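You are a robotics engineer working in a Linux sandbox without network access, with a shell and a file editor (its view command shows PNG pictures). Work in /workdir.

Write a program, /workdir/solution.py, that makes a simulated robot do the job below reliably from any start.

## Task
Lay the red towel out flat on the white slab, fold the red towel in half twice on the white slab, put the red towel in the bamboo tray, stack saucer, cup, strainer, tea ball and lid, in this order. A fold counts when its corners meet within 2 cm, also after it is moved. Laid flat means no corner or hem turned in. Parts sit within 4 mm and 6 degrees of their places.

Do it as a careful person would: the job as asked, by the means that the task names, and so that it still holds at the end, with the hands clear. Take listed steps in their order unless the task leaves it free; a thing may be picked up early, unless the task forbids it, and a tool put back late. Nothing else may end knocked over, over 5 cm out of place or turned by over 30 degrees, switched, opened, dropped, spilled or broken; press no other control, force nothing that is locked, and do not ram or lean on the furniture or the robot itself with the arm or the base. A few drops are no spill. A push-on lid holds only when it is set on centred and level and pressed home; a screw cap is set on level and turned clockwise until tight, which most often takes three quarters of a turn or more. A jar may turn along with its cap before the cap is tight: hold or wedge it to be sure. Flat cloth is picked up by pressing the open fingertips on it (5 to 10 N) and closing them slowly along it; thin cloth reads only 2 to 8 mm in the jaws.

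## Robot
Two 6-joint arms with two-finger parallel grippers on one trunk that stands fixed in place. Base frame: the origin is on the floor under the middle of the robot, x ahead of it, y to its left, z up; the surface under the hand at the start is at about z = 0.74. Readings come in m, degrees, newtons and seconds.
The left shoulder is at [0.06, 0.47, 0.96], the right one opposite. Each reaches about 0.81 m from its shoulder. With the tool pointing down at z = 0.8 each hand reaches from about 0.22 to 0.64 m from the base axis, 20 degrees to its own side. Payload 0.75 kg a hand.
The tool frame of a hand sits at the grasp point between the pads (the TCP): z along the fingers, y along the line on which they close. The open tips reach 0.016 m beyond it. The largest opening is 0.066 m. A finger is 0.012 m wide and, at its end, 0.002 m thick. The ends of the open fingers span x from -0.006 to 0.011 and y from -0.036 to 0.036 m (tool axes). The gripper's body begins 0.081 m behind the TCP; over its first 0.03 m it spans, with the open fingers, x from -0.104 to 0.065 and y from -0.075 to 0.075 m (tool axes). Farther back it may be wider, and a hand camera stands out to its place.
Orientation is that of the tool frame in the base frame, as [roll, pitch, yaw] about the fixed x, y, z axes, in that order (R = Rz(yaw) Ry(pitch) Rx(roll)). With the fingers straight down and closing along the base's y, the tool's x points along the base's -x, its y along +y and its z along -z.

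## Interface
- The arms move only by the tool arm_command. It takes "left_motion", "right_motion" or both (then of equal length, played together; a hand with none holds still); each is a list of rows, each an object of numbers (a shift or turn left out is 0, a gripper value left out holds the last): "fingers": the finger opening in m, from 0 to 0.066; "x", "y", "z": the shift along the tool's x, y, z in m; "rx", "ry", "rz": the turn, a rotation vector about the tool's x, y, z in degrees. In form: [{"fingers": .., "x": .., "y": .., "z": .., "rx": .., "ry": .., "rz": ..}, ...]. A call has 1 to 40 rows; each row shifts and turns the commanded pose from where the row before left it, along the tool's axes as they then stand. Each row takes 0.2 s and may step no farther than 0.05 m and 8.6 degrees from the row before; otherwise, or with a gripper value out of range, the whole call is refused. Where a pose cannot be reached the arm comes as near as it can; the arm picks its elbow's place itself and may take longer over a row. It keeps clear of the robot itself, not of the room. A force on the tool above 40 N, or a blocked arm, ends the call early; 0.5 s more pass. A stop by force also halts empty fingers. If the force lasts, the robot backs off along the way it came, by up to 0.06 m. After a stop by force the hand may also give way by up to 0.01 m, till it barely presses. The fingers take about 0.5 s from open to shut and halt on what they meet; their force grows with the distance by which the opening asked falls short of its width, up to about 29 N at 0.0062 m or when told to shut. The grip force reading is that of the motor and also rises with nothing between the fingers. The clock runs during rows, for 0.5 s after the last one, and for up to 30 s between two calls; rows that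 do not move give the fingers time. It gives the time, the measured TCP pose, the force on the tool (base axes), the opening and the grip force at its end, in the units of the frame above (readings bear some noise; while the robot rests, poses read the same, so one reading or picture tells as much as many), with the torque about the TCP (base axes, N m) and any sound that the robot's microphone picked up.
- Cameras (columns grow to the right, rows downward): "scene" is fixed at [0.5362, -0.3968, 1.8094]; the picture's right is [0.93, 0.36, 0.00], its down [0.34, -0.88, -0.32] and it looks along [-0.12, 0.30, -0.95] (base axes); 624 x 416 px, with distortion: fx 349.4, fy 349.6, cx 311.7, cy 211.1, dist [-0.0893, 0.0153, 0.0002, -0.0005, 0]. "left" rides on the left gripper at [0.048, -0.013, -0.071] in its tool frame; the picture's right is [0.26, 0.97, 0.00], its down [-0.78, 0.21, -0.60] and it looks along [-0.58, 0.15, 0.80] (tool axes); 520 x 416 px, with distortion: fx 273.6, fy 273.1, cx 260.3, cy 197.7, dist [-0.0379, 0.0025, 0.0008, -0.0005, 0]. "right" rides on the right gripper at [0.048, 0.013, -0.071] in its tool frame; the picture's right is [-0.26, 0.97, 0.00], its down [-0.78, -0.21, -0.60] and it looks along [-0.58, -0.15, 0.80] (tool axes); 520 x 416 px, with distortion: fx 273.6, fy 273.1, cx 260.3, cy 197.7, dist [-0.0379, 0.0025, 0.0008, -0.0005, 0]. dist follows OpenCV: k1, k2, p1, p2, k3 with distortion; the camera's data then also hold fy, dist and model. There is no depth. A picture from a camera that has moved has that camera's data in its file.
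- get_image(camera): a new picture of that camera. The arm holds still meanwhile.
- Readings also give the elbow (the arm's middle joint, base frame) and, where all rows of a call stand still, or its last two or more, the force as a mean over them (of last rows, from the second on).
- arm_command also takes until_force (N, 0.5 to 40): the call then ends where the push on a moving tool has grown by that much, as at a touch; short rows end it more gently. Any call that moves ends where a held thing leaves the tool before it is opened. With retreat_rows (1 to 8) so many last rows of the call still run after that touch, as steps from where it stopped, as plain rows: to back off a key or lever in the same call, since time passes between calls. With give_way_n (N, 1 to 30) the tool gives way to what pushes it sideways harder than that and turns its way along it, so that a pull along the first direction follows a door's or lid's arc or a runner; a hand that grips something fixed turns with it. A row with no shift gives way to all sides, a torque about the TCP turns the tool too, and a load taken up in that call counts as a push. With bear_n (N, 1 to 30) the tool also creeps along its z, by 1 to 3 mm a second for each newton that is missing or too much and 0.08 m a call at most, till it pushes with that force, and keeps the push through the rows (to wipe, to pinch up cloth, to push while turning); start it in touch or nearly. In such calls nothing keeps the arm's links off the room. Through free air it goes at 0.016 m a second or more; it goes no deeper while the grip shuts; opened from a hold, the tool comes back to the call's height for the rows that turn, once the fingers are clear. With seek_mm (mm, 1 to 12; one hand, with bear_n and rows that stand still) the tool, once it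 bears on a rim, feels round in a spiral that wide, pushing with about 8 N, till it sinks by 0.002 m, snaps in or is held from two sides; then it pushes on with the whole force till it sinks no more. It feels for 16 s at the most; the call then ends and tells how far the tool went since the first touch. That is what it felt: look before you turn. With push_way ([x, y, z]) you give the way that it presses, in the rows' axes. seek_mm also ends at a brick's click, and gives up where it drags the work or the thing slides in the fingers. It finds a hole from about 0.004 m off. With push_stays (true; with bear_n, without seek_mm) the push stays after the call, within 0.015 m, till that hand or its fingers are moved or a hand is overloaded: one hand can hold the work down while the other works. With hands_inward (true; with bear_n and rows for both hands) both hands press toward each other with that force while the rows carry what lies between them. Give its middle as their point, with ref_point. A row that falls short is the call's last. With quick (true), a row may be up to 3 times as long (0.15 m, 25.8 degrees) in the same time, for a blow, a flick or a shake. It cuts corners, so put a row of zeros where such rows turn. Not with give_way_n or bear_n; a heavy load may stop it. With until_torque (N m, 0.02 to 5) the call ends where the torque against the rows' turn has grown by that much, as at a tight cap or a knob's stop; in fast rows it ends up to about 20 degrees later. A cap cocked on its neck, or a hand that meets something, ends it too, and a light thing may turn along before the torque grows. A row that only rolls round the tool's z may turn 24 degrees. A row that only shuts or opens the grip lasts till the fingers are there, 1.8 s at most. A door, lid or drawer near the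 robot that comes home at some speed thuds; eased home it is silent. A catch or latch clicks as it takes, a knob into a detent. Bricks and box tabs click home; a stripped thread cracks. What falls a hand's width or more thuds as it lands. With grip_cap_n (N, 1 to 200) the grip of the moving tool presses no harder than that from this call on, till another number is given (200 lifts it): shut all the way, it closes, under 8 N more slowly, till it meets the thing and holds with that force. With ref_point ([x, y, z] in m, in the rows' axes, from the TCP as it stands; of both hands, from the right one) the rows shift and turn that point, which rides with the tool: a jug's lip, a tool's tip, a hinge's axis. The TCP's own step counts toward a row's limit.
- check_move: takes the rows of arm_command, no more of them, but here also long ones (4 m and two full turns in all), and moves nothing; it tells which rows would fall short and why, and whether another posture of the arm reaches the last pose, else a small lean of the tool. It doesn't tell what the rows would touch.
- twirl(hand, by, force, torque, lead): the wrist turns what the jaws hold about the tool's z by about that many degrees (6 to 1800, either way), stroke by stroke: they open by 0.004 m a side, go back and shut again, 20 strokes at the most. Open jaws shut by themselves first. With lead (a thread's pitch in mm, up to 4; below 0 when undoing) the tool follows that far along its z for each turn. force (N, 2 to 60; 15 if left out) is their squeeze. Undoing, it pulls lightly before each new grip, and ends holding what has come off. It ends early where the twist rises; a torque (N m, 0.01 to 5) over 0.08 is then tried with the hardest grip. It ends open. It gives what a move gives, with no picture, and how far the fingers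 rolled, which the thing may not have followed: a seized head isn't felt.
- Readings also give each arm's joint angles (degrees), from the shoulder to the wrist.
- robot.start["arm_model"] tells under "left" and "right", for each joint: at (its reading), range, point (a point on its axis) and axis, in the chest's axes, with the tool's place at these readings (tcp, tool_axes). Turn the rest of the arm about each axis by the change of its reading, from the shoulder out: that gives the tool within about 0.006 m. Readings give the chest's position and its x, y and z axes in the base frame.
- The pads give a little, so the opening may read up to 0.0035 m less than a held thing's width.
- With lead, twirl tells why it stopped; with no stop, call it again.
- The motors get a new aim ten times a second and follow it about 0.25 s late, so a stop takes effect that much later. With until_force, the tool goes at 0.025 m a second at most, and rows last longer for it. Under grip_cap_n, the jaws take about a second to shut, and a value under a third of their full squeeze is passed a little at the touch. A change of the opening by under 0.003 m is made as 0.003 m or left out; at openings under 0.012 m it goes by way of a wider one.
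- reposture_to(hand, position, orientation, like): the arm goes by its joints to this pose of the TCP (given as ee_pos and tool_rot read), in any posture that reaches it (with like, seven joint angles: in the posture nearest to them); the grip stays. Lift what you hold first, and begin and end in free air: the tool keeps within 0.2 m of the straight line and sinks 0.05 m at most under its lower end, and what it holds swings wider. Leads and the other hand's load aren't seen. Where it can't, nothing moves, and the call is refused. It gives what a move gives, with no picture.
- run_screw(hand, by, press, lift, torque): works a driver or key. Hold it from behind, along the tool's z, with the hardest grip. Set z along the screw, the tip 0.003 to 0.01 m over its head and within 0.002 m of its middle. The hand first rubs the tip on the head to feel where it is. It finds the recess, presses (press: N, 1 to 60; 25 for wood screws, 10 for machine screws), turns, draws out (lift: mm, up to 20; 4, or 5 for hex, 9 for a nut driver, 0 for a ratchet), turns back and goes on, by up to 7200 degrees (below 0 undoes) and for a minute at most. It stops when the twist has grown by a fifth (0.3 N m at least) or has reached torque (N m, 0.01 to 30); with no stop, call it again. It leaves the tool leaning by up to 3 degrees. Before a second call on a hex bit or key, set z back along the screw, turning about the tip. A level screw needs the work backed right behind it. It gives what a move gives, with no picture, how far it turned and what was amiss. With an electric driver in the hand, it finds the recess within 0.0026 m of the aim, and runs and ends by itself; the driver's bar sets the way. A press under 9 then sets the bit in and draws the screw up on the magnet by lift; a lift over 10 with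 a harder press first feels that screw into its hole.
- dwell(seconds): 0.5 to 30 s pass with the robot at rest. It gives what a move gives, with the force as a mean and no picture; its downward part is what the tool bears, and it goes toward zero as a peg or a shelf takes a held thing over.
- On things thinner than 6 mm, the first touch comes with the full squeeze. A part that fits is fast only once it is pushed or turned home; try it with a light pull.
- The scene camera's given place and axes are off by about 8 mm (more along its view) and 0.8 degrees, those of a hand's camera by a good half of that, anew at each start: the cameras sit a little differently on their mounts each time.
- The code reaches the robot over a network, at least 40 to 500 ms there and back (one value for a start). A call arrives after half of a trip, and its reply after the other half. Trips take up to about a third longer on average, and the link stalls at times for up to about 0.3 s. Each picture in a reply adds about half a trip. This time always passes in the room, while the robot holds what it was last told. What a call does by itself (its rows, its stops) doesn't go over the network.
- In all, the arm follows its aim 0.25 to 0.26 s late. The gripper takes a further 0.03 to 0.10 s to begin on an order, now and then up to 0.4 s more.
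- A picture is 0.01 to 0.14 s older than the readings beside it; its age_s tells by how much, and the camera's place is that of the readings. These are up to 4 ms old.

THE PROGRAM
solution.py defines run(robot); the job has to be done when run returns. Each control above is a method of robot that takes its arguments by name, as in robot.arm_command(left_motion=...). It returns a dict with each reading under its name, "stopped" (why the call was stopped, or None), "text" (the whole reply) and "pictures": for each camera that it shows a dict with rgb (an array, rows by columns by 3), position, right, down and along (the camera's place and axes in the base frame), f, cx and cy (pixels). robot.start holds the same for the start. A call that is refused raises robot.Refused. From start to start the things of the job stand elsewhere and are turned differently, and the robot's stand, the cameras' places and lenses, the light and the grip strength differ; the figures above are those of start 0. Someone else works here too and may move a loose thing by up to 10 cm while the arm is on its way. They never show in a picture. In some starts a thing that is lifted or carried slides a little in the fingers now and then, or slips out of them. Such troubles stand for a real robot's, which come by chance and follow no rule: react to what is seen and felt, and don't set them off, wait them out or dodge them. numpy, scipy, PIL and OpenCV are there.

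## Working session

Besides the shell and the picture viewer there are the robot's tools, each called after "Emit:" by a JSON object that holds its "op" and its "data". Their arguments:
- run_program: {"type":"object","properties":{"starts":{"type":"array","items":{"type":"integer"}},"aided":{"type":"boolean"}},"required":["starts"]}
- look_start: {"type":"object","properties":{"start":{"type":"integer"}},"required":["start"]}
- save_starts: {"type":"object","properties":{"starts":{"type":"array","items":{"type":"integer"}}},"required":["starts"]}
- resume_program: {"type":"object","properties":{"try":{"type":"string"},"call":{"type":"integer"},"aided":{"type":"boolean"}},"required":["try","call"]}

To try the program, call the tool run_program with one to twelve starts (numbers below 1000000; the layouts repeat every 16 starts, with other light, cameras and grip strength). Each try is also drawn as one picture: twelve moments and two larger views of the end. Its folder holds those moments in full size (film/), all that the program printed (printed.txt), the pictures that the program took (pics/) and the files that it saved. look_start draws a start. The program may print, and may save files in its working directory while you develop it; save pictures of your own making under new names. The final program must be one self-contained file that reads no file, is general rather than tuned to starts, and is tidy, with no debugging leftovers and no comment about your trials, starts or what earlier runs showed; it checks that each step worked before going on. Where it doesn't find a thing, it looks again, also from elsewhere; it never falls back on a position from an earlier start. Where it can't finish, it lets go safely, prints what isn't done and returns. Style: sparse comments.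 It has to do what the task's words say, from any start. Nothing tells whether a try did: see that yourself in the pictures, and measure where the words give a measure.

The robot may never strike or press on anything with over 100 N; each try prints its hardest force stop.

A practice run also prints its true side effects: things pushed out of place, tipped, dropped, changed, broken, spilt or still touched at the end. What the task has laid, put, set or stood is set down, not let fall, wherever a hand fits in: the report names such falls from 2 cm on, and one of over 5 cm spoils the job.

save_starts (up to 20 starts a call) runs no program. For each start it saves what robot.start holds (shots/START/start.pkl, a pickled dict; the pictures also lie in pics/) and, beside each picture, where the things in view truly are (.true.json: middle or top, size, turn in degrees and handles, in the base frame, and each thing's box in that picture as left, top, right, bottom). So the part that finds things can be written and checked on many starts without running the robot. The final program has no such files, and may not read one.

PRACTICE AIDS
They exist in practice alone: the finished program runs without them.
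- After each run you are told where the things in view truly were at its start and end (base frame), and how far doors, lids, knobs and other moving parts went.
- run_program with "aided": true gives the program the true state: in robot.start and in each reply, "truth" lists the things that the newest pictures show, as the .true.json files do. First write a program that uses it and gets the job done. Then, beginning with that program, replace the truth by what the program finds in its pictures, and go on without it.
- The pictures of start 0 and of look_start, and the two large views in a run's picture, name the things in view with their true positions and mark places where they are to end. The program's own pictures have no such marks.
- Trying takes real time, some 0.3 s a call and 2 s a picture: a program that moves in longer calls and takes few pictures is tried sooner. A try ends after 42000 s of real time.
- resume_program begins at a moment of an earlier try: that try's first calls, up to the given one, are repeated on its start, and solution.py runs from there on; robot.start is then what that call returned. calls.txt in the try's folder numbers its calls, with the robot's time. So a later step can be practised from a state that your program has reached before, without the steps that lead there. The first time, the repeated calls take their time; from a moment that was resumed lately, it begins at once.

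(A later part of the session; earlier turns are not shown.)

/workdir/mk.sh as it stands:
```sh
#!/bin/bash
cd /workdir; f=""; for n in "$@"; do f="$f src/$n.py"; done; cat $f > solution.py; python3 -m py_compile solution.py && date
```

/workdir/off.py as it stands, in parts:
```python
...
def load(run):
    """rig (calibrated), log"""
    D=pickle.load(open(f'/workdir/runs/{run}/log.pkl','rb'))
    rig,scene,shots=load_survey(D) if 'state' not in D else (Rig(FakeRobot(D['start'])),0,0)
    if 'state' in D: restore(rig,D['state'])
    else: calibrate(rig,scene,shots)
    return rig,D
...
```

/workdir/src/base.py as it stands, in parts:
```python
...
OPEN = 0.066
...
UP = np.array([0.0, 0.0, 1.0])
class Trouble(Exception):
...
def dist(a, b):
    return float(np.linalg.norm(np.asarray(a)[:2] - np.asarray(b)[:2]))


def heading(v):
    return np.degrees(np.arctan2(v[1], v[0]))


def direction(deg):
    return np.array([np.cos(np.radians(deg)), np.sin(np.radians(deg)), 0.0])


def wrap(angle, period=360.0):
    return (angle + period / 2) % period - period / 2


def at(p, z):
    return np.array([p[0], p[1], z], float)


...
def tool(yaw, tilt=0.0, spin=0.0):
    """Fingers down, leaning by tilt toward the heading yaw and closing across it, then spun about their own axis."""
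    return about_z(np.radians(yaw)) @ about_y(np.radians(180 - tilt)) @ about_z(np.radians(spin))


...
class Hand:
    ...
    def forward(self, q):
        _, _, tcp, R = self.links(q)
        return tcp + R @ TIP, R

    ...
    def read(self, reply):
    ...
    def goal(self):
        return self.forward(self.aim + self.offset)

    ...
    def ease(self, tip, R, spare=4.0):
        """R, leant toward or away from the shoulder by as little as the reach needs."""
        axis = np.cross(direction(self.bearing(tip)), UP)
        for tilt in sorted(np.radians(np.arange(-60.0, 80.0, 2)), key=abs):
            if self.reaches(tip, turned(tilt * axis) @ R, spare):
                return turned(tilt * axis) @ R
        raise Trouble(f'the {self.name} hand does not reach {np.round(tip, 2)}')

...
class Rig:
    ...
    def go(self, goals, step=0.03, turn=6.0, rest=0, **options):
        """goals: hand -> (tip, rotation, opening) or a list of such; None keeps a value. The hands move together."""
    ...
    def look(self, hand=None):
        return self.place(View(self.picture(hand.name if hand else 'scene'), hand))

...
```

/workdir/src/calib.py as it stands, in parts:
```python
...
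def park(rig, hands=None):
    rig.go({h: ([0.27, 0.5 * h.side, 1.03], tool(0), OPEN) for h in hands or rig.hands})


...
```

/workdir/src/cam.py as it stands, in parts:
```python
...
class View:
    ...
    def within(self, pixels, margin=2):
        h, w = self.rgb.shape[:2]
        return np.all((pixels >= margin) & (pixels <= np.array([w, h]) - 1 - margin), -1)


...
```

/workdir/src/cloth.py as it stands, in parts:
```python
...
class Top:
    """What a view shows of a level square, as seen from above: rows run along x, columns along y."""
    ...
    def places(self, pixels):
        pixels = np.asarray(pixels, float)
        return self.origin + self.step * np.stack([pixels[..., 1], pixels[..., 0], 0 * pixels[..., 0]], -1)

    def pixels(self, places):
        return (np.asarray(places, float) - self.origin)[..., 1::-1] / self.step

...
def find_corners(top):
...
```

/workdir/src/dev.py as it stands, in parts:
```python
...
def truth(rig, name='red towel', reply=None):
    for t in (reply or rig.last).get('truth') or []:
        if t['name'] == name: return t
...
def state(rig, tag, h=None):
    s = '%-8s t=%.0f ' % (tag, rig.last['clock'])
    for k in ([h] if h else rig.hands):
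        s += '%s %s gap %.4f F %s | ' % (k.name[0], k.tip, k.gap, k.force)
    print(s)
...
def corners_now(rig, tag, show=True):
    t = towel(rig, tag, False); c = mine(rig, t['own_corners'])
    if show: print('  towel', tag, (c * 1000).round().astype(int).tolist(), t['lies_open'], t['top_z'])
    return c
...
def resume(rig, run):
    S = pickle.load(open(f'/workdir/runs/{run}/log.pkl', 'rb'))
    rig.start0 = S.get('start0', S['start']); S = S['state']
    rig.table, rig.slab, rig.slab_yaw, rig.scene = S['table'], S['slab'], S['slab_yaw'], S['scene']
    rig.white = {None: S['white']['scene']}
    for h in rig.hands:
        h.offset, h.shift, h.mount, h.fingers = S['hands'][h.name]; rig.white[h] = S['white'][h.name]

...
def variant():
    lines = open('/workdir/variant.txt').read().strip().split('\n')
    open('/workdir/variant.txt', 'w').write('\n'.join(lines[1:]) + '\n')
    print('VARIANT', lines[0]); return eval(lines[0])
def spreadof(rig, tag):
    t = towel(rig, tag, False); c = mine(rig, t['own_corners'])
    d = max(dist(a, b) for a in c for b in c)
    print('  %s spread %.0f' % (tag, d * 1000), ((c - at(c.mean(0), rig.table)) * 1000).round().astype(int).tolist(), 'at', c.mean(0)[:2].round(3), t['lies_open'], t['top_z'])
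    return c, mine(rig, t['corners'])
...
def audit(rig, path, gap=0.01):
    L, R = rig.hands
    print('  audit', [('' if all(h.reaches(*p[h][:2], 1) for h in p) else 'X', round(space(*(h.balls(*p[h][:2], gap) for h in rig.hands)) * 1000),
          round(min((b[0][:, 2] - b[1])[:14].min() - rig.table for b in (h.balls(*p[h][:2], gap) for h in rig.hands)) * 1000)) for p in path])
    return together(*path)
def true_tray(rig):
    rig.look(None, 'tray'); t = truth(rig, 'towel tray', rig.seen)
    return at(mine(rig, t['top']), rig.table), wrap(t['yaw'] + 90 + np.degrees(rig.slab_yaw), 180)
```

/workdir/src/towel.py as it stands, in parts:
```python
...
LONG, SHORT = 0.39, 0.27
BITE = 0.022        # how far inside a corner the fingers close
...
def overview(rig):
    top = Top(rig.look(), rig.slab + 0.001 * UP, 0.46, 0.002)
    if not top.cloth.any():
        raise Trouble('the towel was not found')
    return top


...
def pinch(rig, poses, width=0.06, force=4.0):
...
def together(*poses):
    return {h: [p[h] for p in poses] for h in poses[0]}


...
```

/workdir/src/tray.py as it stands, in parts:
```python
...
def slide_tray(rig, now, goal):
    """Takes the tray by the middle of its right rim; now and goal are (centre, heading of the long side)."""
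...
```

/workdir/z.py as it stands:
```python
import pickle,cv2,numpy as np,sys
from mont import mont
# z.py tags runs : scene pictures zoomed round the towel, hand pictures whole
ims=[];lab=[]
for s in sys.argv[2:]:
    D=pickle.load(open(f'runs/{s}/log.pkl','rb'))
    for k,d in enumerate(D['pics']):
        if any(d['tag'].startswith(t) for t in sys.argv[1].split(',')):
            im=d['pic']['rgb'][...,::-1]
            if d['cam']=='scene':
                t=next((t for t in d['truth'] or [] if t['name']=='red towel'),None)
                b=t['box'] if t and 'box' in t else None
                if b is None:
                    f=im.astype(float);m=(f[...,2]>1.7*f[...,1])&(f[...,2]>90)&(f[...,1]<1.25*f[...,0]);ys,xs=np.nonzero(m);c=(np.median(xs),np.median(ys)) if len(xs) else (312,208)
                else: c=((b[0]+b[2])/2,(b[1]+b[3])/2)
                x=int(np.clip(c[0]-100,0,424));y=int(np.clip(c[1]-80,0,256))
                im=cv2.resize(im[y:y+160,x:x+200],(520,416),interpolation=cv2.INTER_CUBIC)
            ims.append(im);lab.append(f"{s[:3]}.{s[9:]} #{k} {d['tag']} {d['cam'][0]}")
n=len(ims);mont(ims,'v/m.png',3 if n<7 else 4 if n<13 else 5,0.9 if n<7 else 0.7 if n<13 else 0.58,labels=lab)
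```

View /workdir/v/m.png

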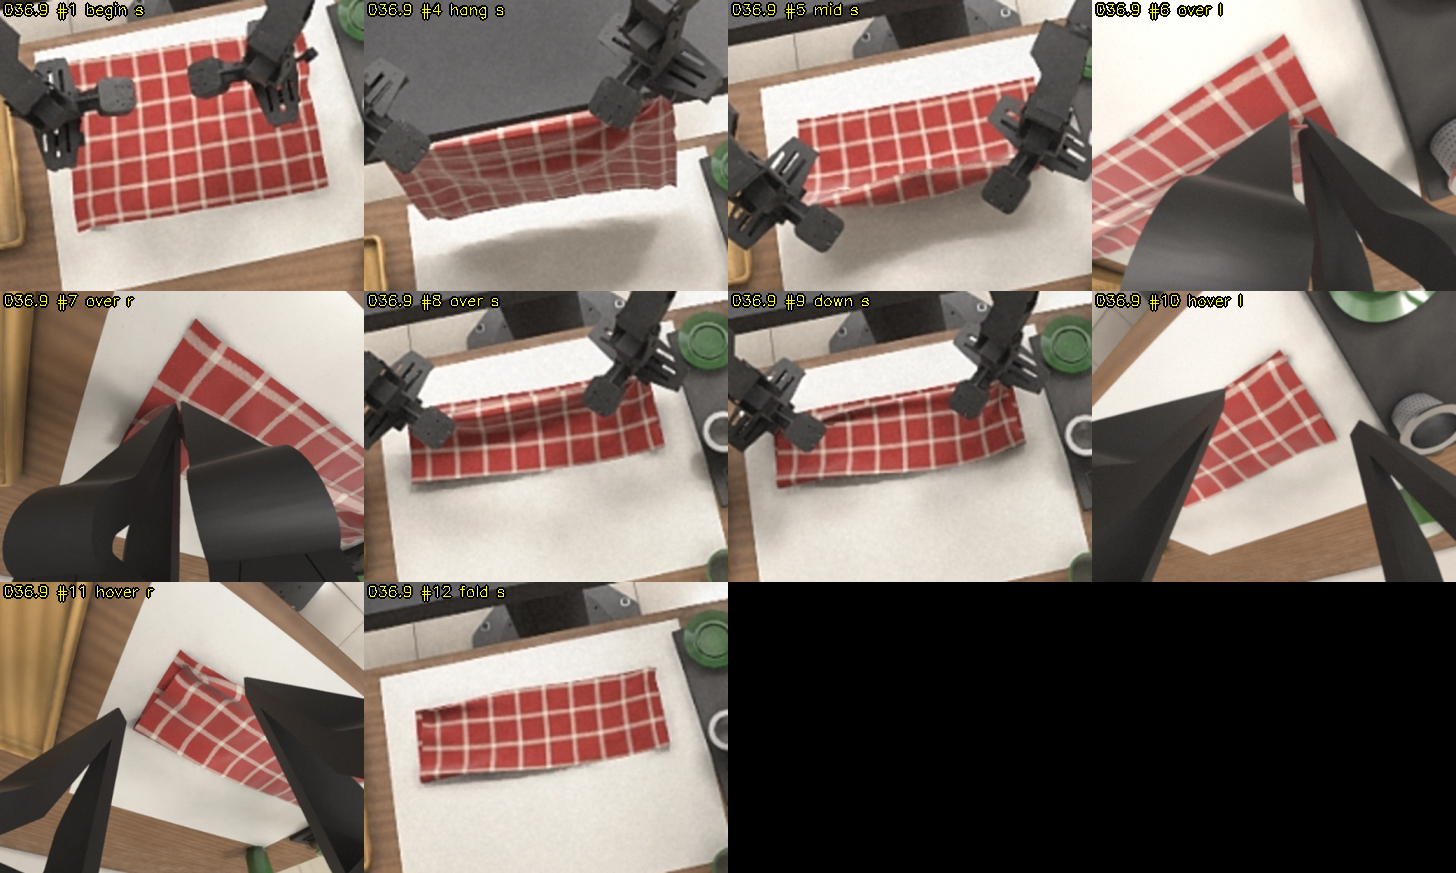

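```bash
cd /workdir
cat > src/fold.py <<'E'


# ---------------------------------------------------------------- folding

def on_edge(rig, middle, yaw, height, width):
    """Both hands at the corners of an edge that runs across the heading yaw, leaning apart where it is short."""
    lean = max(0.0, (0.23 - width) * 220)
    spots = {h: at(middle + h.side * width / 2 * direction(yaw + 90), rig.table + height) for h in rig.hands}
    return {h: (p, h.ease(p, tool(yaw - 45 * h.side, lean))) for h, p in spots.items()}


def edge_between(rig, spots):
    a, b = spots[rig.left], spots[rig.right]
    return (a + b) / 2, heading(a - b) - 90, dist(a, b)


def corner_near(rig, h, guess, inward, within=0.05, tag='corner'):
    top = Top(rig.look(h, tag), at(guess, rig.table + 0.002), 0.13, 0.0008)
    found = [c for c in find_corners(top) if dist(c.point, guess) < within and c.inward @ inward > 0.8]
    print('   ', tag, h.name, [((c.point * 1000).round()[:2].tolist(), c.flaws.round(1).tolist()) for c in found[:2]])
    return found[0] if found else None


def take_edge(rig, guess):
    """Grips two neighbouring corners. Gives where each tip lies from its hand, along the cloth and to the left."""
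    middle, yaw, width = edge_between(rig, guess)
    inset = BITE * 0.707
    poses = on_edge(rig, middle + inset * direction(yaw), yaw, 0.1, width - 2 * inset)
    rig.go({h: (*pose, OPEN) for h, pose in poses.items()}, rest=1)
    corners = {h: corner_near(rig, h, guess[h], direction(yaw - 45 * h.side)) for h in rig.hands}
    if not all(corners.values()):
        return None
    middle, yaw, width = edge_between(rig, {h: c.point for h, c in corners.items()})
    poses = on_edge(rig, middle + inset * direction(yaw), yaw, 0.0, width - 2 * inset)
    audit(rig, [poses], 0.056)
    if not pinch(rig, poses, 0.056):
        return None
    return middle, yaw, width


def glide(rig, centre, goal, turn):
    """Slides and turns a single layer under the pressed fingertips."""
    def pose(share, height):
        yaw = (share - 0.5) * turn
        spots = {h: at(centre + share * (goal - centre) + h.side * 0.11 * direction(yaw + 90), rig.table + height) for h in rig.hands}
        return {h: (p, h.ease(p, tool(yaw)), 0.0) for h, p in spots.items()}
    rig.go(together(pose(0, 0.1), pose(0, 0.015)))
    rig.go(pose(0, -0.005), step=0.007, free=False)
    rig.go(together(*(pose(s, -0.005) for s in np.linspace(0, 1, 7)[1:])), step=0.012, turn=4, free=False)
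    state(rig, 'glide')
    rig.go(pose(1, 0.1))


def hoist(rig, edge, middle, yaw, height):
    """Lifts the held edge till the cloth hangs free, and takes it to middle."""
    start, first, width = edge
    width -= BITE * 1.414 - 0.008
    start = start + 0.04 * direction(first)
    path = [on_edge(rig, start, first, 0.4 * height, width)]
    path += [on_edge(rig, start + s * (middle - start), first + s * (yaw - first), height, width) for s in np.linspace(0, 1, 4)]
    rig.go(audit(rig, path), step=0.025)
    return width


def fold_over(rig, edge, tail, yaw, length):
    """Lays the hanging end down at tail, and the held edge on top of it."""
    way, inset = direction(yaw), BITE * 0.707
    drop = length - inset
    width = hoist(rig, edge, tail - 0.1 * drop * way, yaw, drop + 0.04)
    corners_now(rig, 'hang')
    path = [(-0.19, 1.0), (0.03, 0.92), (0.3, 0.77), (0.58, 0.51), (0.37, 0.43), (0.22, 0.35)]
    path = [(s * drop, h * drop) for s, h in path] + [(0.03, 0.065)]
    rig.go(audit(rig, [on_edge(rig, tail + s * way, yaw, h, width) for s, h in path]), step=0.02, rest=1)
    corners_now(rig, 'over')
    corners = {h: corner_near(rig, h, tail + h.side * edge[2] / 2 * direction(yaw + 90), direction(yaw - 45 * h.side), 0.06, 'over') for h in rig.hands}
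    if not all(corners.values()):
        raise Trouble('no tail')
    tail, yaw, _ = edge_between(rig, {h: c.point for h, c in corners.items()})
    way = direction(yaw)
    rig.go(audit(rig, [on_edge(rig, tail + s * way, yaw, h, width) for s, h in [(0.008, 0.03), (0.004, 0.014), (0.009, 0.005)]]), step=0.01)
    corners_now(rig, 'down')
    rig.go({h: [(None, None, 0.015), (None, None, 0.03), (None, None, 0.045), (h.goal[0] + 0.06 * UP,)] for h in rig.hands}, step=0.015, free=False)
    return tail, yaw


def box_of(top):
    """Corners of the least rectangle round the cloth, counter-clockwise."""
    points = top.places(np.argwhere(top.cloth)[:, ::-1])[:, :2].astype(np.float32)
    box = np.array([at(p, top.origin[2]) for p in cv2.boxPoints(cv2.minAreaRect(points))])
    return box if np.cross(box[1] - box[0], box[2] - box[1])[2] > 0 else box[::-1]


def edge_facing(rig, box, yaw):
    """The two corners of the edge from which the cloth lies most nearly toward yaw."""
    k = min(range(4), key=lambda k: abs(wrap(heading(box[k - 1] - box[k]) - 90 - yaw)))
    return {rig.left: box[k - 1], rig.right: box[k]}
E
cat > src/e18.py <<'E'

def see(rig, tag, spots):
    middle, yaw, width = edge_between(rig, spots)
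    rig.go({h: (*p, OPEN) for h, p in on_edge(rig, middle + 0.015 * direction(yaw), yaw, 0.1, width - 0.03).items()})
    for h in rig.hands: rig.look(h, tag)
    park(rig); corners_now(rig, tag); print(truth(rig, reply=rig.seen)['corners'])
def job(rig):
    L, R = rig.hands
    resume(rig, '019_start9'); z = rig.table; V = variant()
    T = true_tray(rig)
    slide_tray(rig, T, (np.array([0.43, -0.44, z]), 0.0))
    park(rig)
    box = box_of(overview(rig)); print(box)
    glide(rig, box.mean(0), np.array([0.49, -0.05, z]), 75)
    park(rig); corners_now(rig, 'turned')
    edge = take_edge(rig, edge_facing(rig, box_of(overview(rig)), -15))
    if not edge: return
    tail, yaw = fold_over(rig, edge, np.array([0.355, -0.075, z]), 30, LONG)
    see(rig, 'fold1', {h: tail + h.side * SHORT / 2 * direction(yaw + 90) for h in rig.hands})
    edge = take_edge(rig, edge_facing(rig, box_of(overview(rig)), -60))
    if not edge: return
    tail, yaw = fold_over(rig, edge, np.array([0.32, 0.05, z]), 0, SHORT)
    see(rig, 'fold2', {h: tail + h.side * LONG / 4 * direction(yaw + 90) for h in rig.hands})
E
echo "dict()" > variant.txt; ./mk.sh base cam calib cloth dev towel tray fold e18
```

```text
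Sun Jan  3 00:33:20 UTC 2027
```

Emit:
{"op": "resume_program", "data": {"try": "019_start9", "call": 131, "aided": true}}

```text
start 9: the program ran to its end; ended at 325 s after 61 calls; force stops 0; side effects: towel tray was pushed out of place; tea towel is still touched; picture: runs/037_start9/film.png
truly, at the start (base frame, m): red towel middle [0.563, 0.052, 0.76], its own corners [[0.603, 0.163, 0.741], [0.512, 0.047, 0.741], [0.54, -0.07, 0.741], [0.663, 0.089, 0.741]], 22% lying open; white slab top [0.448, -0.02, 0.74], turned -90.0 degrees; towel tray top [0.435, -0.298, 0.746], turned -84.0 degrees; green saucer middle [0.303, 0.278, 0.757], turned -137.0 degrees; green tea cup middle [0.668, 0.216, 0.773], turned -141.0 degrees; tea strainer middle [0.464, 0.261, 0.771], turned 169.0 degrees; pressed tea ball middle [0.53, 0.27, 0.762], turned -87.0 degrees; green cup lid middle [0.551, 0.357, 0.766], turned -88.0 degrees; bamboo tray middle [0.435, -0.298, 0.751], turned -84.0 degrees
truly, at the end (base frame, m): red towel middle [0.396, 0.058, 0.767], its own corners [[0.34, -0.028, 0.821], [0.341, -0.029, 0.823], [0.332, -0.022, 0.741], [0.295, 0.033, 0.741]], 27% lying open; white slab top [0.448, -0.02, 0.74], turned -90.0 degrees; towel tray top [0.426, -0.44, 0.746], turned -91.0 degrees; green saucer middle [0.303, 0.278, 0.757], turned -137.0 degrees; green tea cup middle [0.668, 0.216, 0.773], turned -141.0 degrees; tea strainer middle [0.464, 0.261, 0.771], turned 169.0 degrees; pressed tea ball middle [0.53, 0.27, 0.762], turned -87.0 degrees; green cup lid middle [0.551, 0.357, 0.766], turned -88.0 degrees; tea board middle [0.415, 0.309, 0.747], turned -86.0 degrees; bamboo tray middle [0.426, -0.44, 0.751],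 turned -91.0 degrees
VARIANT dict()
[[ 0.2787 -0.1892  0.7402]
 [ 0.552  -0.1907  0.7402]
 [ 0.5543  0.2103  0.7402]
 [ 0.281   0.2119  0.7402]]
glide    t=242 l [0.4308 0.0388 0.7399] gap 0.0000 F [-0.4  1.7  5.4] | r [ 0.5566 -0.1255  0.7409] gap 0.0000 F [-12.   -5.9   9.3] | 
  towel turned [[721, -16, 740], [372, 143, 747], [269, -88, 740], [622, -231, 740]] 0.88 0.769
    corner left [([371.0, 143.0], [0.1, 0.2, 0.2, 0.1, 0.3])]
    corner right [([270.0, -86.0], [0.9, 0.3, 0.0, 0.2, 0.5])]
  audit [('', 41, 87)]
  pinch left down [1.8 0.4 1.7] shut [-5.5 -5.8  0.9] gap 0.002 t 267.3
  pinch right down [1.  1.3 1. ] shut [0.8 3.7 1.1] gap 0.0025 t 267.3
  audit [('', 43, 254), ('', 73, 491), ('', 73, 497), ('', 73, 492), ('', 87, 480)]
  towel hang [[238, -13, 809], [250, 13, 1159], [371, -202, 1184], [437, -195, 833]] 0.13 1.185
  audit [('', 66, 451), ('', 52, 429), ('', 51, 364), ('', 72, 245), ('', 46, 244), ('', 43, 219), ('', 43, 153)]
  towel over [[308, 61, 741], [309, 38, 825], [433, -172, 826], [469, -161, 749]] 0.44 0.829
    over left [([308.0, 57.0], [0.1, 0.2, 0.0, 0.3, 0.6])]
    over right [([469.0, -159.0], [0.8, 0.4, 0.0, 1.4, 1.2])]
  audit [('', 43, 118), ('', 43, 102), ('', 43, 93)]
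  towel down [[308, 61, 741], [316, 49, 760], [462, -148, 772], [468, -161, 749]] 0.4 0.773
  towel fold1 [[297, 45, 740], [299, 29, 749], [480, -165, 744], [468, -164, 744]] 0.42 0.777
[[0.298, 0.043, 0.741], [0.467, -0.168, 0.745], [0.595, -0.071, 0.749], [0.431, 0.137, 0.742]]
    corner left [([430.0, 139.0], [0.0, 0.1, 0.1, 0.0, 0.4])]
    corner right [([295.0, 37.0], [0.1, 0.2, 0.3, 0.4, 0.7])]
  audit [('', 23, 78)]
  pinch left down [ 0.7 -0.1  1.8] shut [-4.6  0.1  1. ] gap 0.0081 t 312.1
  pinch right down [1.6 3.1 3.9] shut [-1.1 -1.8  1.7] gap 0.0049 t 312.1
  audit [('', 25, 197), ('', 30, 371), ('', 25, 374), ('', 25, 374), ('', 25, 374)]
  towel hang [[278, -25, 1046], [279, -26, 1048], [303, -24, 782], [281, 25, 780]] 0.1 1.058
  audit [('', 25, 334), ('', 25, 313), ('', 25, 275), ('', 25, 209), ('', 25, 188), ('', 25, 168), ('', 25, 144)]
  towel over [[340, -25, 820], [341, -26, 822], [332, -20, 740], [295, 35, 740]] 0.27 0.837
    over left []
    over right [([340.0, -25.0], [0.6, 1.0, 0.1, 0.5, 0.5])]
TROUBLE no tail
```

```bash
cd /workdir; python3 z.py turned,corner,hang,over,fold 037_start9; tail -1 runs/037_start9/calls.txt
```

```text
192 324.5 s get_image
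```

View /workdir/v/m.png

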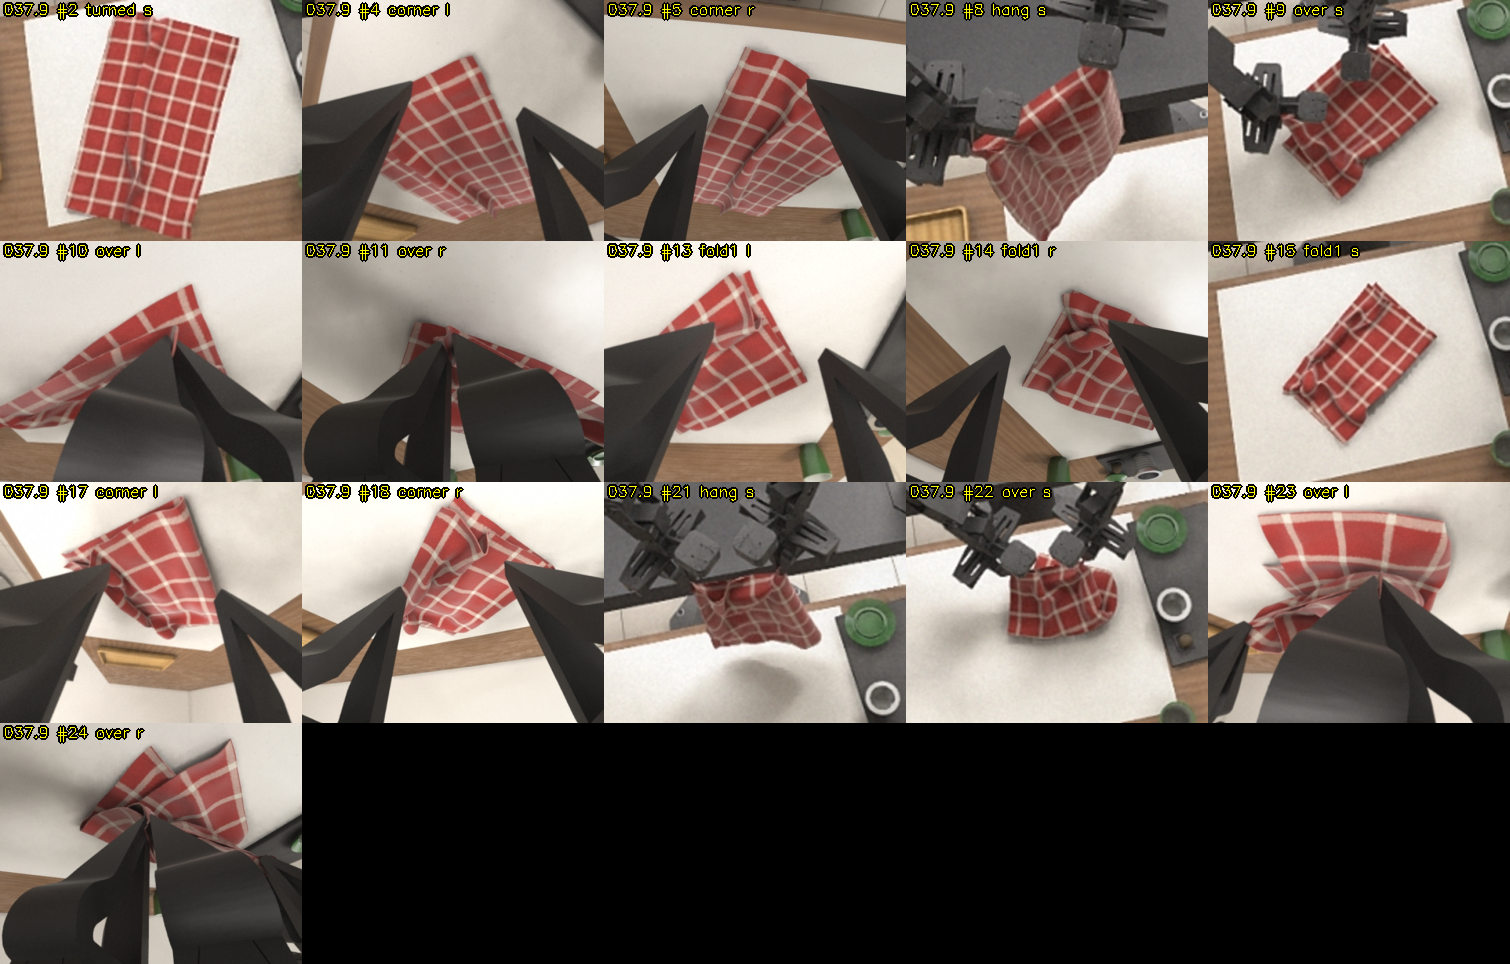

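```bash
cd /workdir
cat > an8.py <<'E'
from off import *
for run in sys.argv[1:]:
    rig,D=load(run)
    for i,m in enumerate(D['moves']):
        if m['o'].get('free')==False and m['left']['moved'] and m['left']['gap']<0.012 and D['moves'][i-1]['left']['gap']>0.02:
            for h in rig.hands:
                out=[]
                for k in (i-2,i-1,i):
                    mm=D['moves'][k][h.name];p,R=h.forward(mm['q']+h.offset)
                    out.append('roll %.2f y %.1f F %.0f'%(np.degrees(R[2,1]),(p-D['moves'][i-1][h.name]['tip'])@R[:,1]*1000,mm['F'][2]))
                print(run,h.name,' | '.join(out),'gap',mm['gap'])
E
python3 an8.py 020_start9 029_start9 032_start9 034_start9 036_start9 037_start9
```

```text
020_start9 left roll -0.25 y 0.3 F 3 | roll 0.12 y 0.0 F 9 | roll -0.19 y -2.4 F 17 gap 0.0025
020_start9 right roll -0.07 y -0.5 F 2 | roll -0.25 y 0.0 F 10 | roll -0.65 y -0.9 F 19 gap 0.0052
029_start9 left roll 0.33 y 2.5 F 10 | roll 0.13 y 0.0 F 4 | roll -0.18 y -2.2 F 15 gap 0.0029
029_start9 right roll -0.35 y 0.4 F 10 | roll -0.45 y 0.0 F 3 | roll -0.55 y 0.4 F 17 gap 0.0051
034_start9 left roll 0.25 y 1.7 F 2 | roll -0.08 y 0.0 F 11 | roll -0.10 y -2.5 F 19 gap 0.0025
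034_start9 right roll -0.37 y 0.5 F 3 | roll -0.45 y 0.0 F 6 | roll -0.15 y 1.8 F 18 gap 0.0085
036_start9 left roll 0.44 y 1.4 F 3 | roll -0.35 y 0.0 F 10 | roll -0.12 y -3.6 F 17 gap 0.0085
036_start9 right roll -0.08 y -0.4 F 2 | roll 0.17 y 0.0 F 8 | roll 0.17 y -2.4 F 18 gap 0.0023
037_start9 left roll -0.15 y -2.0 F -5 | roll 0.53 y 0.0 F 7 | roll 0.22 y -8.9 F 12 gap 0.002
037_start9 right roll 0.08 y -0.2 F -5 | roll 0.22 y 0.0 F 5 | roll 0.32 y 2.3 F 14 gap 0.0025
037_start9 left roll -0.30 y -0.5 F -4 | roll 0.02 y 0.0 F 11 | roll -0.30 y -5.3 F 21 gap 0.0081
037_start9 right roll -0.21 y -2.7 F -5 | roll 0.73 y 0.0 F 3 | roll 0.07 y -5.3 F 12 gap 0.0049
```

```bash
cd /workdir; python3 z.py shut 020_start9 029_start9 032_start9 034_start9
```

```text
(no output)
```

View /workdir/v/m.png

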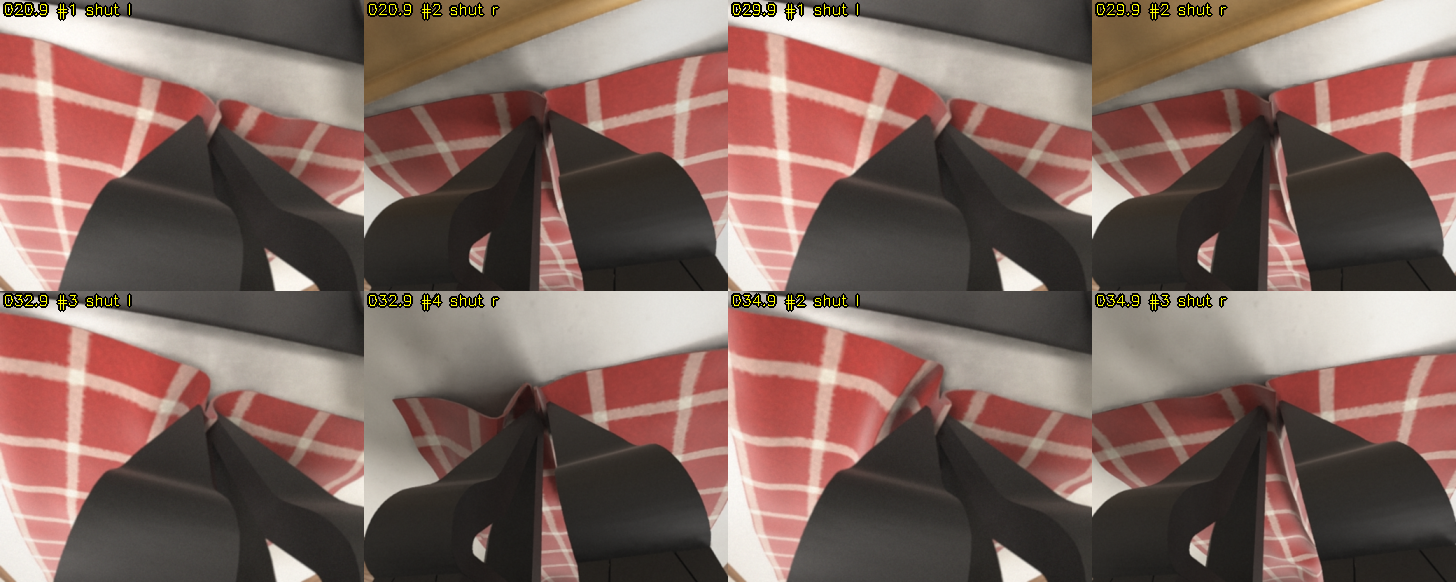

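```bash
cd /workdir; python3 - <<'E'
s=open('src/fold.py').read()
a=s.index('def glide'); b=s.index('def fold_over')
s=s[:a]+'''def hoist(rig, edge, middle, yaw, height):
    """Lifts the held edge till the cloth hangs free, takes it to middle and draws it taut. Gives the hands' distance."""
    start, first, width = edge
    width -= BITE * 1.414 - 0.006
    start = start + 0.04 * direction(first)
    path = [on_edge(rig, start, first, 0.4 * height, width)]
    path += [on_edge(rig, start + s * (middle - start), first + s * (yaw - first), height, width) for s in np.linspace(0, 1, 4)]
    rig.go(audit(rig, path), step=0.025)
    w0 = dist(rig.left.tip, rig.right.tip)
    rig.go(on_edge(rig, middle, yaw, height, width + 0.03), step=0.005, free=False)
    print('  taut', width, w0, dist(rig.left.tip, rig.right.tip), rig.left.gap, rig.right.gap)
    return dist(rig.left.tip, rig.right.tip)


'''+s[b:]
s=s.replace("lean = max(0.0, (0.23 - width) * 220)","lean = np.clip((0.23 - width) * 220, 0, 28)")
s=s.replace("if not pinch(rig, poses, 0.056):","if not pinch(rig, poses, 0.056, 2):")
s=s.replace("for s, h in path]), step=0.02, rest=1)","for s, h in path]), step=0.02, rest=1, free=False)")
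s=s.replace("(0.009, 0.005)]]), step=0.01)","(0.009, 0.005)]]), step=0.01, free=False)")
s+='''

def lay_in(rig, edge, centre, yaw, length):
    """Lays the packet into the tray, drawing its held edge toward the robot."""
    way, inset = direction(yaw), BITE * 0.707
    drop = length - inset
    end = centre - (length / 2 - inset) * way
    width = hoist(rig, edge, end + drop * way, yaw, drop + 0.06)
    corners_now(rig, 'hang')
    path = [(1.0, 1.0), (0.8, 0.85), (0.45, 0.5), (0.12, 0.15), (0.0, 0.0)]
    rig.go(audit(rig, [on_edge(rig, end + s * drop * way, yaw, 0.014 + h * drop, width) for s, h in path]), step=0.015, free=False)
    spreadof(rig, 'down')
    rig.go({h: [(None, None, 0.012), (None, None, 0.024), (None, None, 0.036), (h.goal[0] + 0.06 * UP,)] for h in rig.hands}, step=0.015, free=False)
'''
open('src/fold.py','w').write(s)
E
cat > src/e19.py <<'E'

def see(rig, tag, spots):
    middle, yaw, width = edge_between(rig, spots)
    rig.go({h: (*p, OPEN) for h, p in on_edge(rig, middle + 0.015 * direction(yaw), yaw, 0.1, width - 0.03).items()})
    for h in rig.hands: rig.look(h, tag)
    park(rig); spreadof(rig, tag); print(truth(rig, reply=rig.seen)['corners'])
def job(rig):
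    L, R = rig.hands
    resume(rig, '034_start9'); z = rig.table; V = variant()
    edge = take_edge(rig, edge_facing(rig, box_of(overview(rig)), -20))
    if not edge: return
    tail, yaw = fold_over(rig, edge, np.array([0.34, 0.07, z]), 0, LONG)
    see(rig, 'fold2', {h: tail + h.side * SHORT / 4 * direction(yaw + 90) for h in rig.hands})
    T = true_tray(rig); goal = (np.array([0.40, -0.125, z]), 0.0)
    slide_tray(rig, T, goal); park(rig, [R])
    edge = take_edge(rig, edge_facing(rig, box_of(overview(rig)), 0))
    if not edge: return
    lay_in(rig, edge, *goal, LONG / 2)
    see(rig, 'in', {h: goal[0] + [-0.1, h.side * SHORT / 4, 0] for h in rig.hands})
    slide_tray(rig, goal, (np.array([0.435, -0.3, z]), 5.0)); park(rig); spreadof(rig, 'end')
E
echo "dict()" > variant.txt; ./mk.sh base cam calib cloth dev towel tray fold e19
```

```text
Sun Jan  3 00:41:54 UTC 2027
```

Emit:
{"op": "resume_program", "data": {"try": "034_start9", "call": 159, "aided": true}}

```text
start 9: the program ran to its end; ended at 278 s after 4 calls; force stops 0; side effects: towel tray was pushed out of place; picture: runs/038_start9/film.png
truly, at the start (base frame, m): red towel middle [0.563, 0.052, 0.76], its own corners [[0.603, 0.163, 0.741], [0.512, 0.047, 0.741], [0.54, -0.07, 0.741], [0.663, 0.089, 0.741]], 22% lying open; white slab top [0.448, -0.02, 0.74], turned -90.0 degrees; towel tray top [0.435, -0.298, 0.746], turned -84.0 degrees; green saucer middle [0.303, 0.278, 0.757], turned -137.0 degrees; green tea cup middle [0.668, 0.216, 0.773], turned -141.0 degrees; tea strainer middle [0.464, 0.261, 0.771], turned 169.0 degrees; pressed tea ball middle [0.53, 0.27, 0.762], turned -87.0 degrees; green cup lid middle [0.551, 0.357, 0.766], turned -88.0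 degrees; bamboo tray middle [0.435, -0.298, 0.751], turned -84.0 degrees
truly, at the end (base frame, m): red towel middle [0.466, -0.074, 0.742], its own corners [[0.677, -0.081, 0.743], [0.311, 0.052, 0.75], [0.293, 0.037, 0.742], [0.667, -0.079, 0.741]], 52% lying open; white slab top [0.448, -0.02, 0.74], turned -90.0 degrees; towel tray top [0.424, -0.41, 0.746], turned -90.0 degrees; green saucer middle [0.303, 0.278, 0.757], turned -137.0 degrees; green tea cup middle [0.668, 0.216, 0.773], turned -141.0 degrees; tea strainer middle [0.464, 0.261, 0.771], turned 169.0 degrees; pressed tea ball middle [0.53, 0.27, 0.762], turned -87.0 degrees; green cup lid middle [0.551, 0.357, 0.766], turned -88.0 degrees; tea board middle [0.415, 0.309, 0.747], turned -86.0 degrees; bamboo tray middle [0.424, -0.41, 0.751], turned -90.0 degrees
VARIANT dict()
    corner left [([320.0, 48.0], [2.2, 0.8, 0.0, 1.4, 0.5])]
    corner right []
```

```bash
cd /workdir; python3 z.py corner,hang,over,fold,in,end 038_start9; tail -1 runs/038_start9/calls.txt
```

```text
163 277.4 s get_image
```

View /workdir/v/m.png

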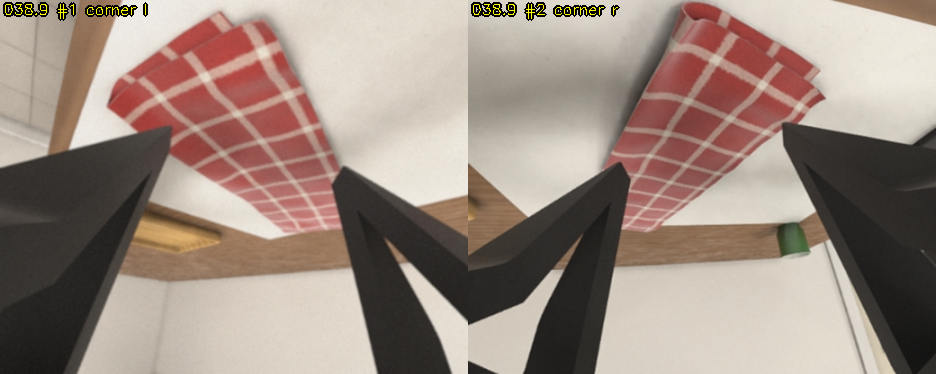

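```bash
cd /workdir; python3 - <<'E'
s=open('src/fold.py').read()
a=s.index('def corner_near'); b=s.index('def hoist')
s=s[:a]+'''def outer_corner(rig, h, guess, yaw, tag='corner'):
    """Where the outermost lines of all layers meet at this hand's corner of an edge, and whether all of it is in view."""
    top = Top(rig.look(h, tag), at(guess, rig.table + 0.002), 0.1, 0.0008)
    axes = np.array([direction(yaw), direction(yaw - 90 * h.side)])
    spots = np.argwhere(top.cloth)
    local = (top.places(spots[:, ::-1]) - guess) @ axes.T
    corner = np.zeros(2)
    for _ in range(3):
        near = np.all(local < corner + 0.055, 1)
        if near.sum() < 200:
            return None, False
        corner = np.percentile(local[near], 0.3, axis=0)
    point = at(guess + corner @ axes, rig.table)
    seen = top.view.within(top.view.pixels(point), 4)
    print('   ', tag, h.name, (point * 1000).round()[:2], seen)
    return point, seen


def take_edge(rig, guess):
    """Grips the two corners of a short edge through all layers. Gives its middle, heading and width."""
    middle, yaw, width = edge_between(rig, guess)
    spots = {h: at(middle + 0.015 * direction(yaw) + h.side * 0.09 * direction(yaw + 90), rig.table + 0.09) for h in rig.hands}
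    rig.go({h: (p, h.ease(p, tool(yaw)), OPEN) for h, p in spots.items()}, rest=1)
    corners = {h: outer_corner(rig, h, guess[h], yaw)[0] for h in rig.hands}
    if any(c is None for c in corners.values()):
        return None
    middle, _, width = edge_between(rig, corners)
    poses = on_edge(rig, middle, yaw, 0.0, width)
    poses = {h: (corners[h] + BITE * direction(yaw - 45 * h.side), poses[h][1]) for h in rig.hands}
    audit(rig, [poses], OPEN)
    rig.go({h: (p + 0.08 * UP + 0.03 * h.side * direction(yaw + 90), R) for h, (p, R) in poses.items()})
    if not pinch(rig, poses, 0.064, 2):
        return None
    return middle, yaw, width


'''+s[b:]
a=s.index("    corners = {h: corner_near(rig, h, tail"); b=s.index("    rig.go(audit(rig, [on_edge(rig, tail + s * way, yaw, h, width) for s, h in [(0.008")
s=s[:a]+'''    for back in (0.0, 0.015, 0.03, 0.045):
        rig.go(on_edge(rig, tail + (0.025 - back) * way, yaw, 0.045, width), step=0.015, rest=1, free=False)
        corners = {h: outer_corner(rig, h, tail + h.side * edge[2] / 2 * direction(yaw + 90), yaw, 'over') for h in rig.hands}
        if all(seen for _, seen in corners.values()):
            break
    else:
        raise Trouble('no tail')
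    tail, yaw, _ = edge_between(rig, {h: c[0] for h, c in corners.items()})
    way = direction(yaw)
'''+s[b:]
s=s.replace(" + [(0.03, 0.065)]"," + [(0.04, 0.08)]")
open('src/fold.py','w').write(s)
E
echo "dict()" > variant.txt; ./mk.sh base cam calib cloth dev towel tray fold e19
```

```text
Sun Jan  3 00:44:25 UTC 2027
```

Emit:
{"op": "resume_program", "data": {"try": "034_start9", "call": 159, "aided": true}}

```text
start 9: the program ran to its end; ended at 360 s after 55 calls; force stops 1, the hardest at 45 N; side effects: towel tray was pushed out of place; tea towel is still touched; picture: runs/039_start9/film.png
truly, at the start (base frame, m): red towel middle [0.563, 0.052, 0.76], its own corners [[0.603, 0.163, 0.741], [0.512, 0.047, 0.741], [0.54, -0.07, 0.741], [0.663, 0.089, 0.741]], 22% lying open; white slab top [0.448, -0.02, 0.74], turned -90.0 degrees; towel tray top [0.435, -0.298, 0.746], turned -84.0 degrees; green saucer middle [0.303, 0.278, 0.757], turned -137.0 degrees; green tea cup middle [0.668, 0.216, 0.773], turned -141.0 degrees; tea strainer middle [0.464, 0.261, 0.771], turned 169.0 degrees; pressed tea ball middle [0.53, 0.27, 0.762], turned -87.0 degrees; green cup lid middle [0.551, 0.357, 0.766], turned -88.0 degrees; bamboo tray middle [0.435, -0.298, 0.751], turned -84.0 degrees
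truly, at the end (base frame, m): red towel middle [0.45, 0.043, 0.756], its own corners [[0.36, 0.107, 0.741], [0.37, 0.101, 0.744], [0.419, 0.039, 0.772], [0.353, 0.053, 0.741]], 23% lying open; white slab top [0.448, -0.02, 0.74], turned -90.0 degrees; towel tray top [0.403, -0.123, 0.746], turned -90.0 degrees; green saucer middle [0.303, 0.278, 0.757], turned -137.0 degrees; green tea cup middle [0.668, 0.216, 0.773], turned -141.0 degrees; tea strainer middle [0.464, 0.261, 0.771], turned 169.0 degrees; pressed tea ball middle [0.53, 0.27, 0.762], turned -87.0 degrees; green cup lid middle [0.551, 0.357, 0.766], turned -88.0 degrees; bamboo tray middle [0.403, -0.123, 0.751], turned -90.0 degrees; tea board middle [0.415, 0.309, 0.747], turned -86.0 degrees
VARIANT dict()
    corner left [299.  59.] True
    corner right [257. -67.] True
  audit [('', -12, 77)]
!! call not played 288.8 stopped in row 8 (right hand): the held thing left the tool; the commanded pose is now the measured one []
!! call not played 291.3 stopped in row 5 (left hand): the held thing left the tool; the commanded pose is now the measured one []
  pinch left down [5.6 2.6 2.7] shut [5.2 2.5 2.5] gap 0.0012 t 293.1
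  pinch right down [ 0.4 -5.4  1.8] shut [-0.1 -5.4  1.6] gap 0.0022 t 293.1
  audit [('', 19, 238), ('', 19, 486), ('', 19, 486), ('', 19, 486), ('', 19, 486)]
  taut 0.10852886152395708 0.10321323554733146 0.11892493995519983 0.0013 0.0022
  towel hang [[304, 133, 799], [288, 131, 1161], [262, 38, 1060], [297, 51, 778]] 0.12 1.172
  audit [('', 20, 448), ('', 20, 419), ('', 20, 362), ('', 37, 257), ('', 20, 235), ('', 20, 205), ('', 20, 154)]
  towel over [[359, 113, 740], [372, 130, 829], [425, 49, 777], [351, 66, 740]] 0.23 0.841
    over left [359. 121.] True
    over right [367. -20.] True
  audit [('', 12, 104), ('', 12, 88), ('', 8, 79)]
  towel down [[360, 111, 740], [362, 110, 755], [416, 47, 766], [352, 59, 740]] 0.23 0.785
  fold2 spread 91 [[-13, 29, 1], [-16, 30, 7], [48, -36, 30], [-20, -23, 1]] at [0.371 0.082] 0.24 0.791
[[0.357, 0.109, 0.747], [0.356, -0.015, 0.75], [0.534, -0.008, 0.742], [0.539, 0.13, 0.749]]
    corner left [358. 116.] True
    corner right [362. -27.] True
  audit [('', -10, 79)]
!! call not played 355.3 stopped in row 3 (right hand): the force on the tool passed its limit at 45 N (the readings are from after the stop) (hand on the other arm); the commanded pose is now the measured one []
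  pinch left down [ 3.4  4.2 11.6] shut [-2.4  9.3  4.6] gap 0.0 t 359.0
  pinch right down [ 8.3  0.1 22.3] shut [12.4 -2.6 23.6] gap 0.0022 t 359.0
```

```bash
cd /workdir; python3 z.py corner,hang,over,fold,in,end 039_start9; tail -1 runs/039_start9/calls.txt
```

```text
214 360.2 s arm_command
```

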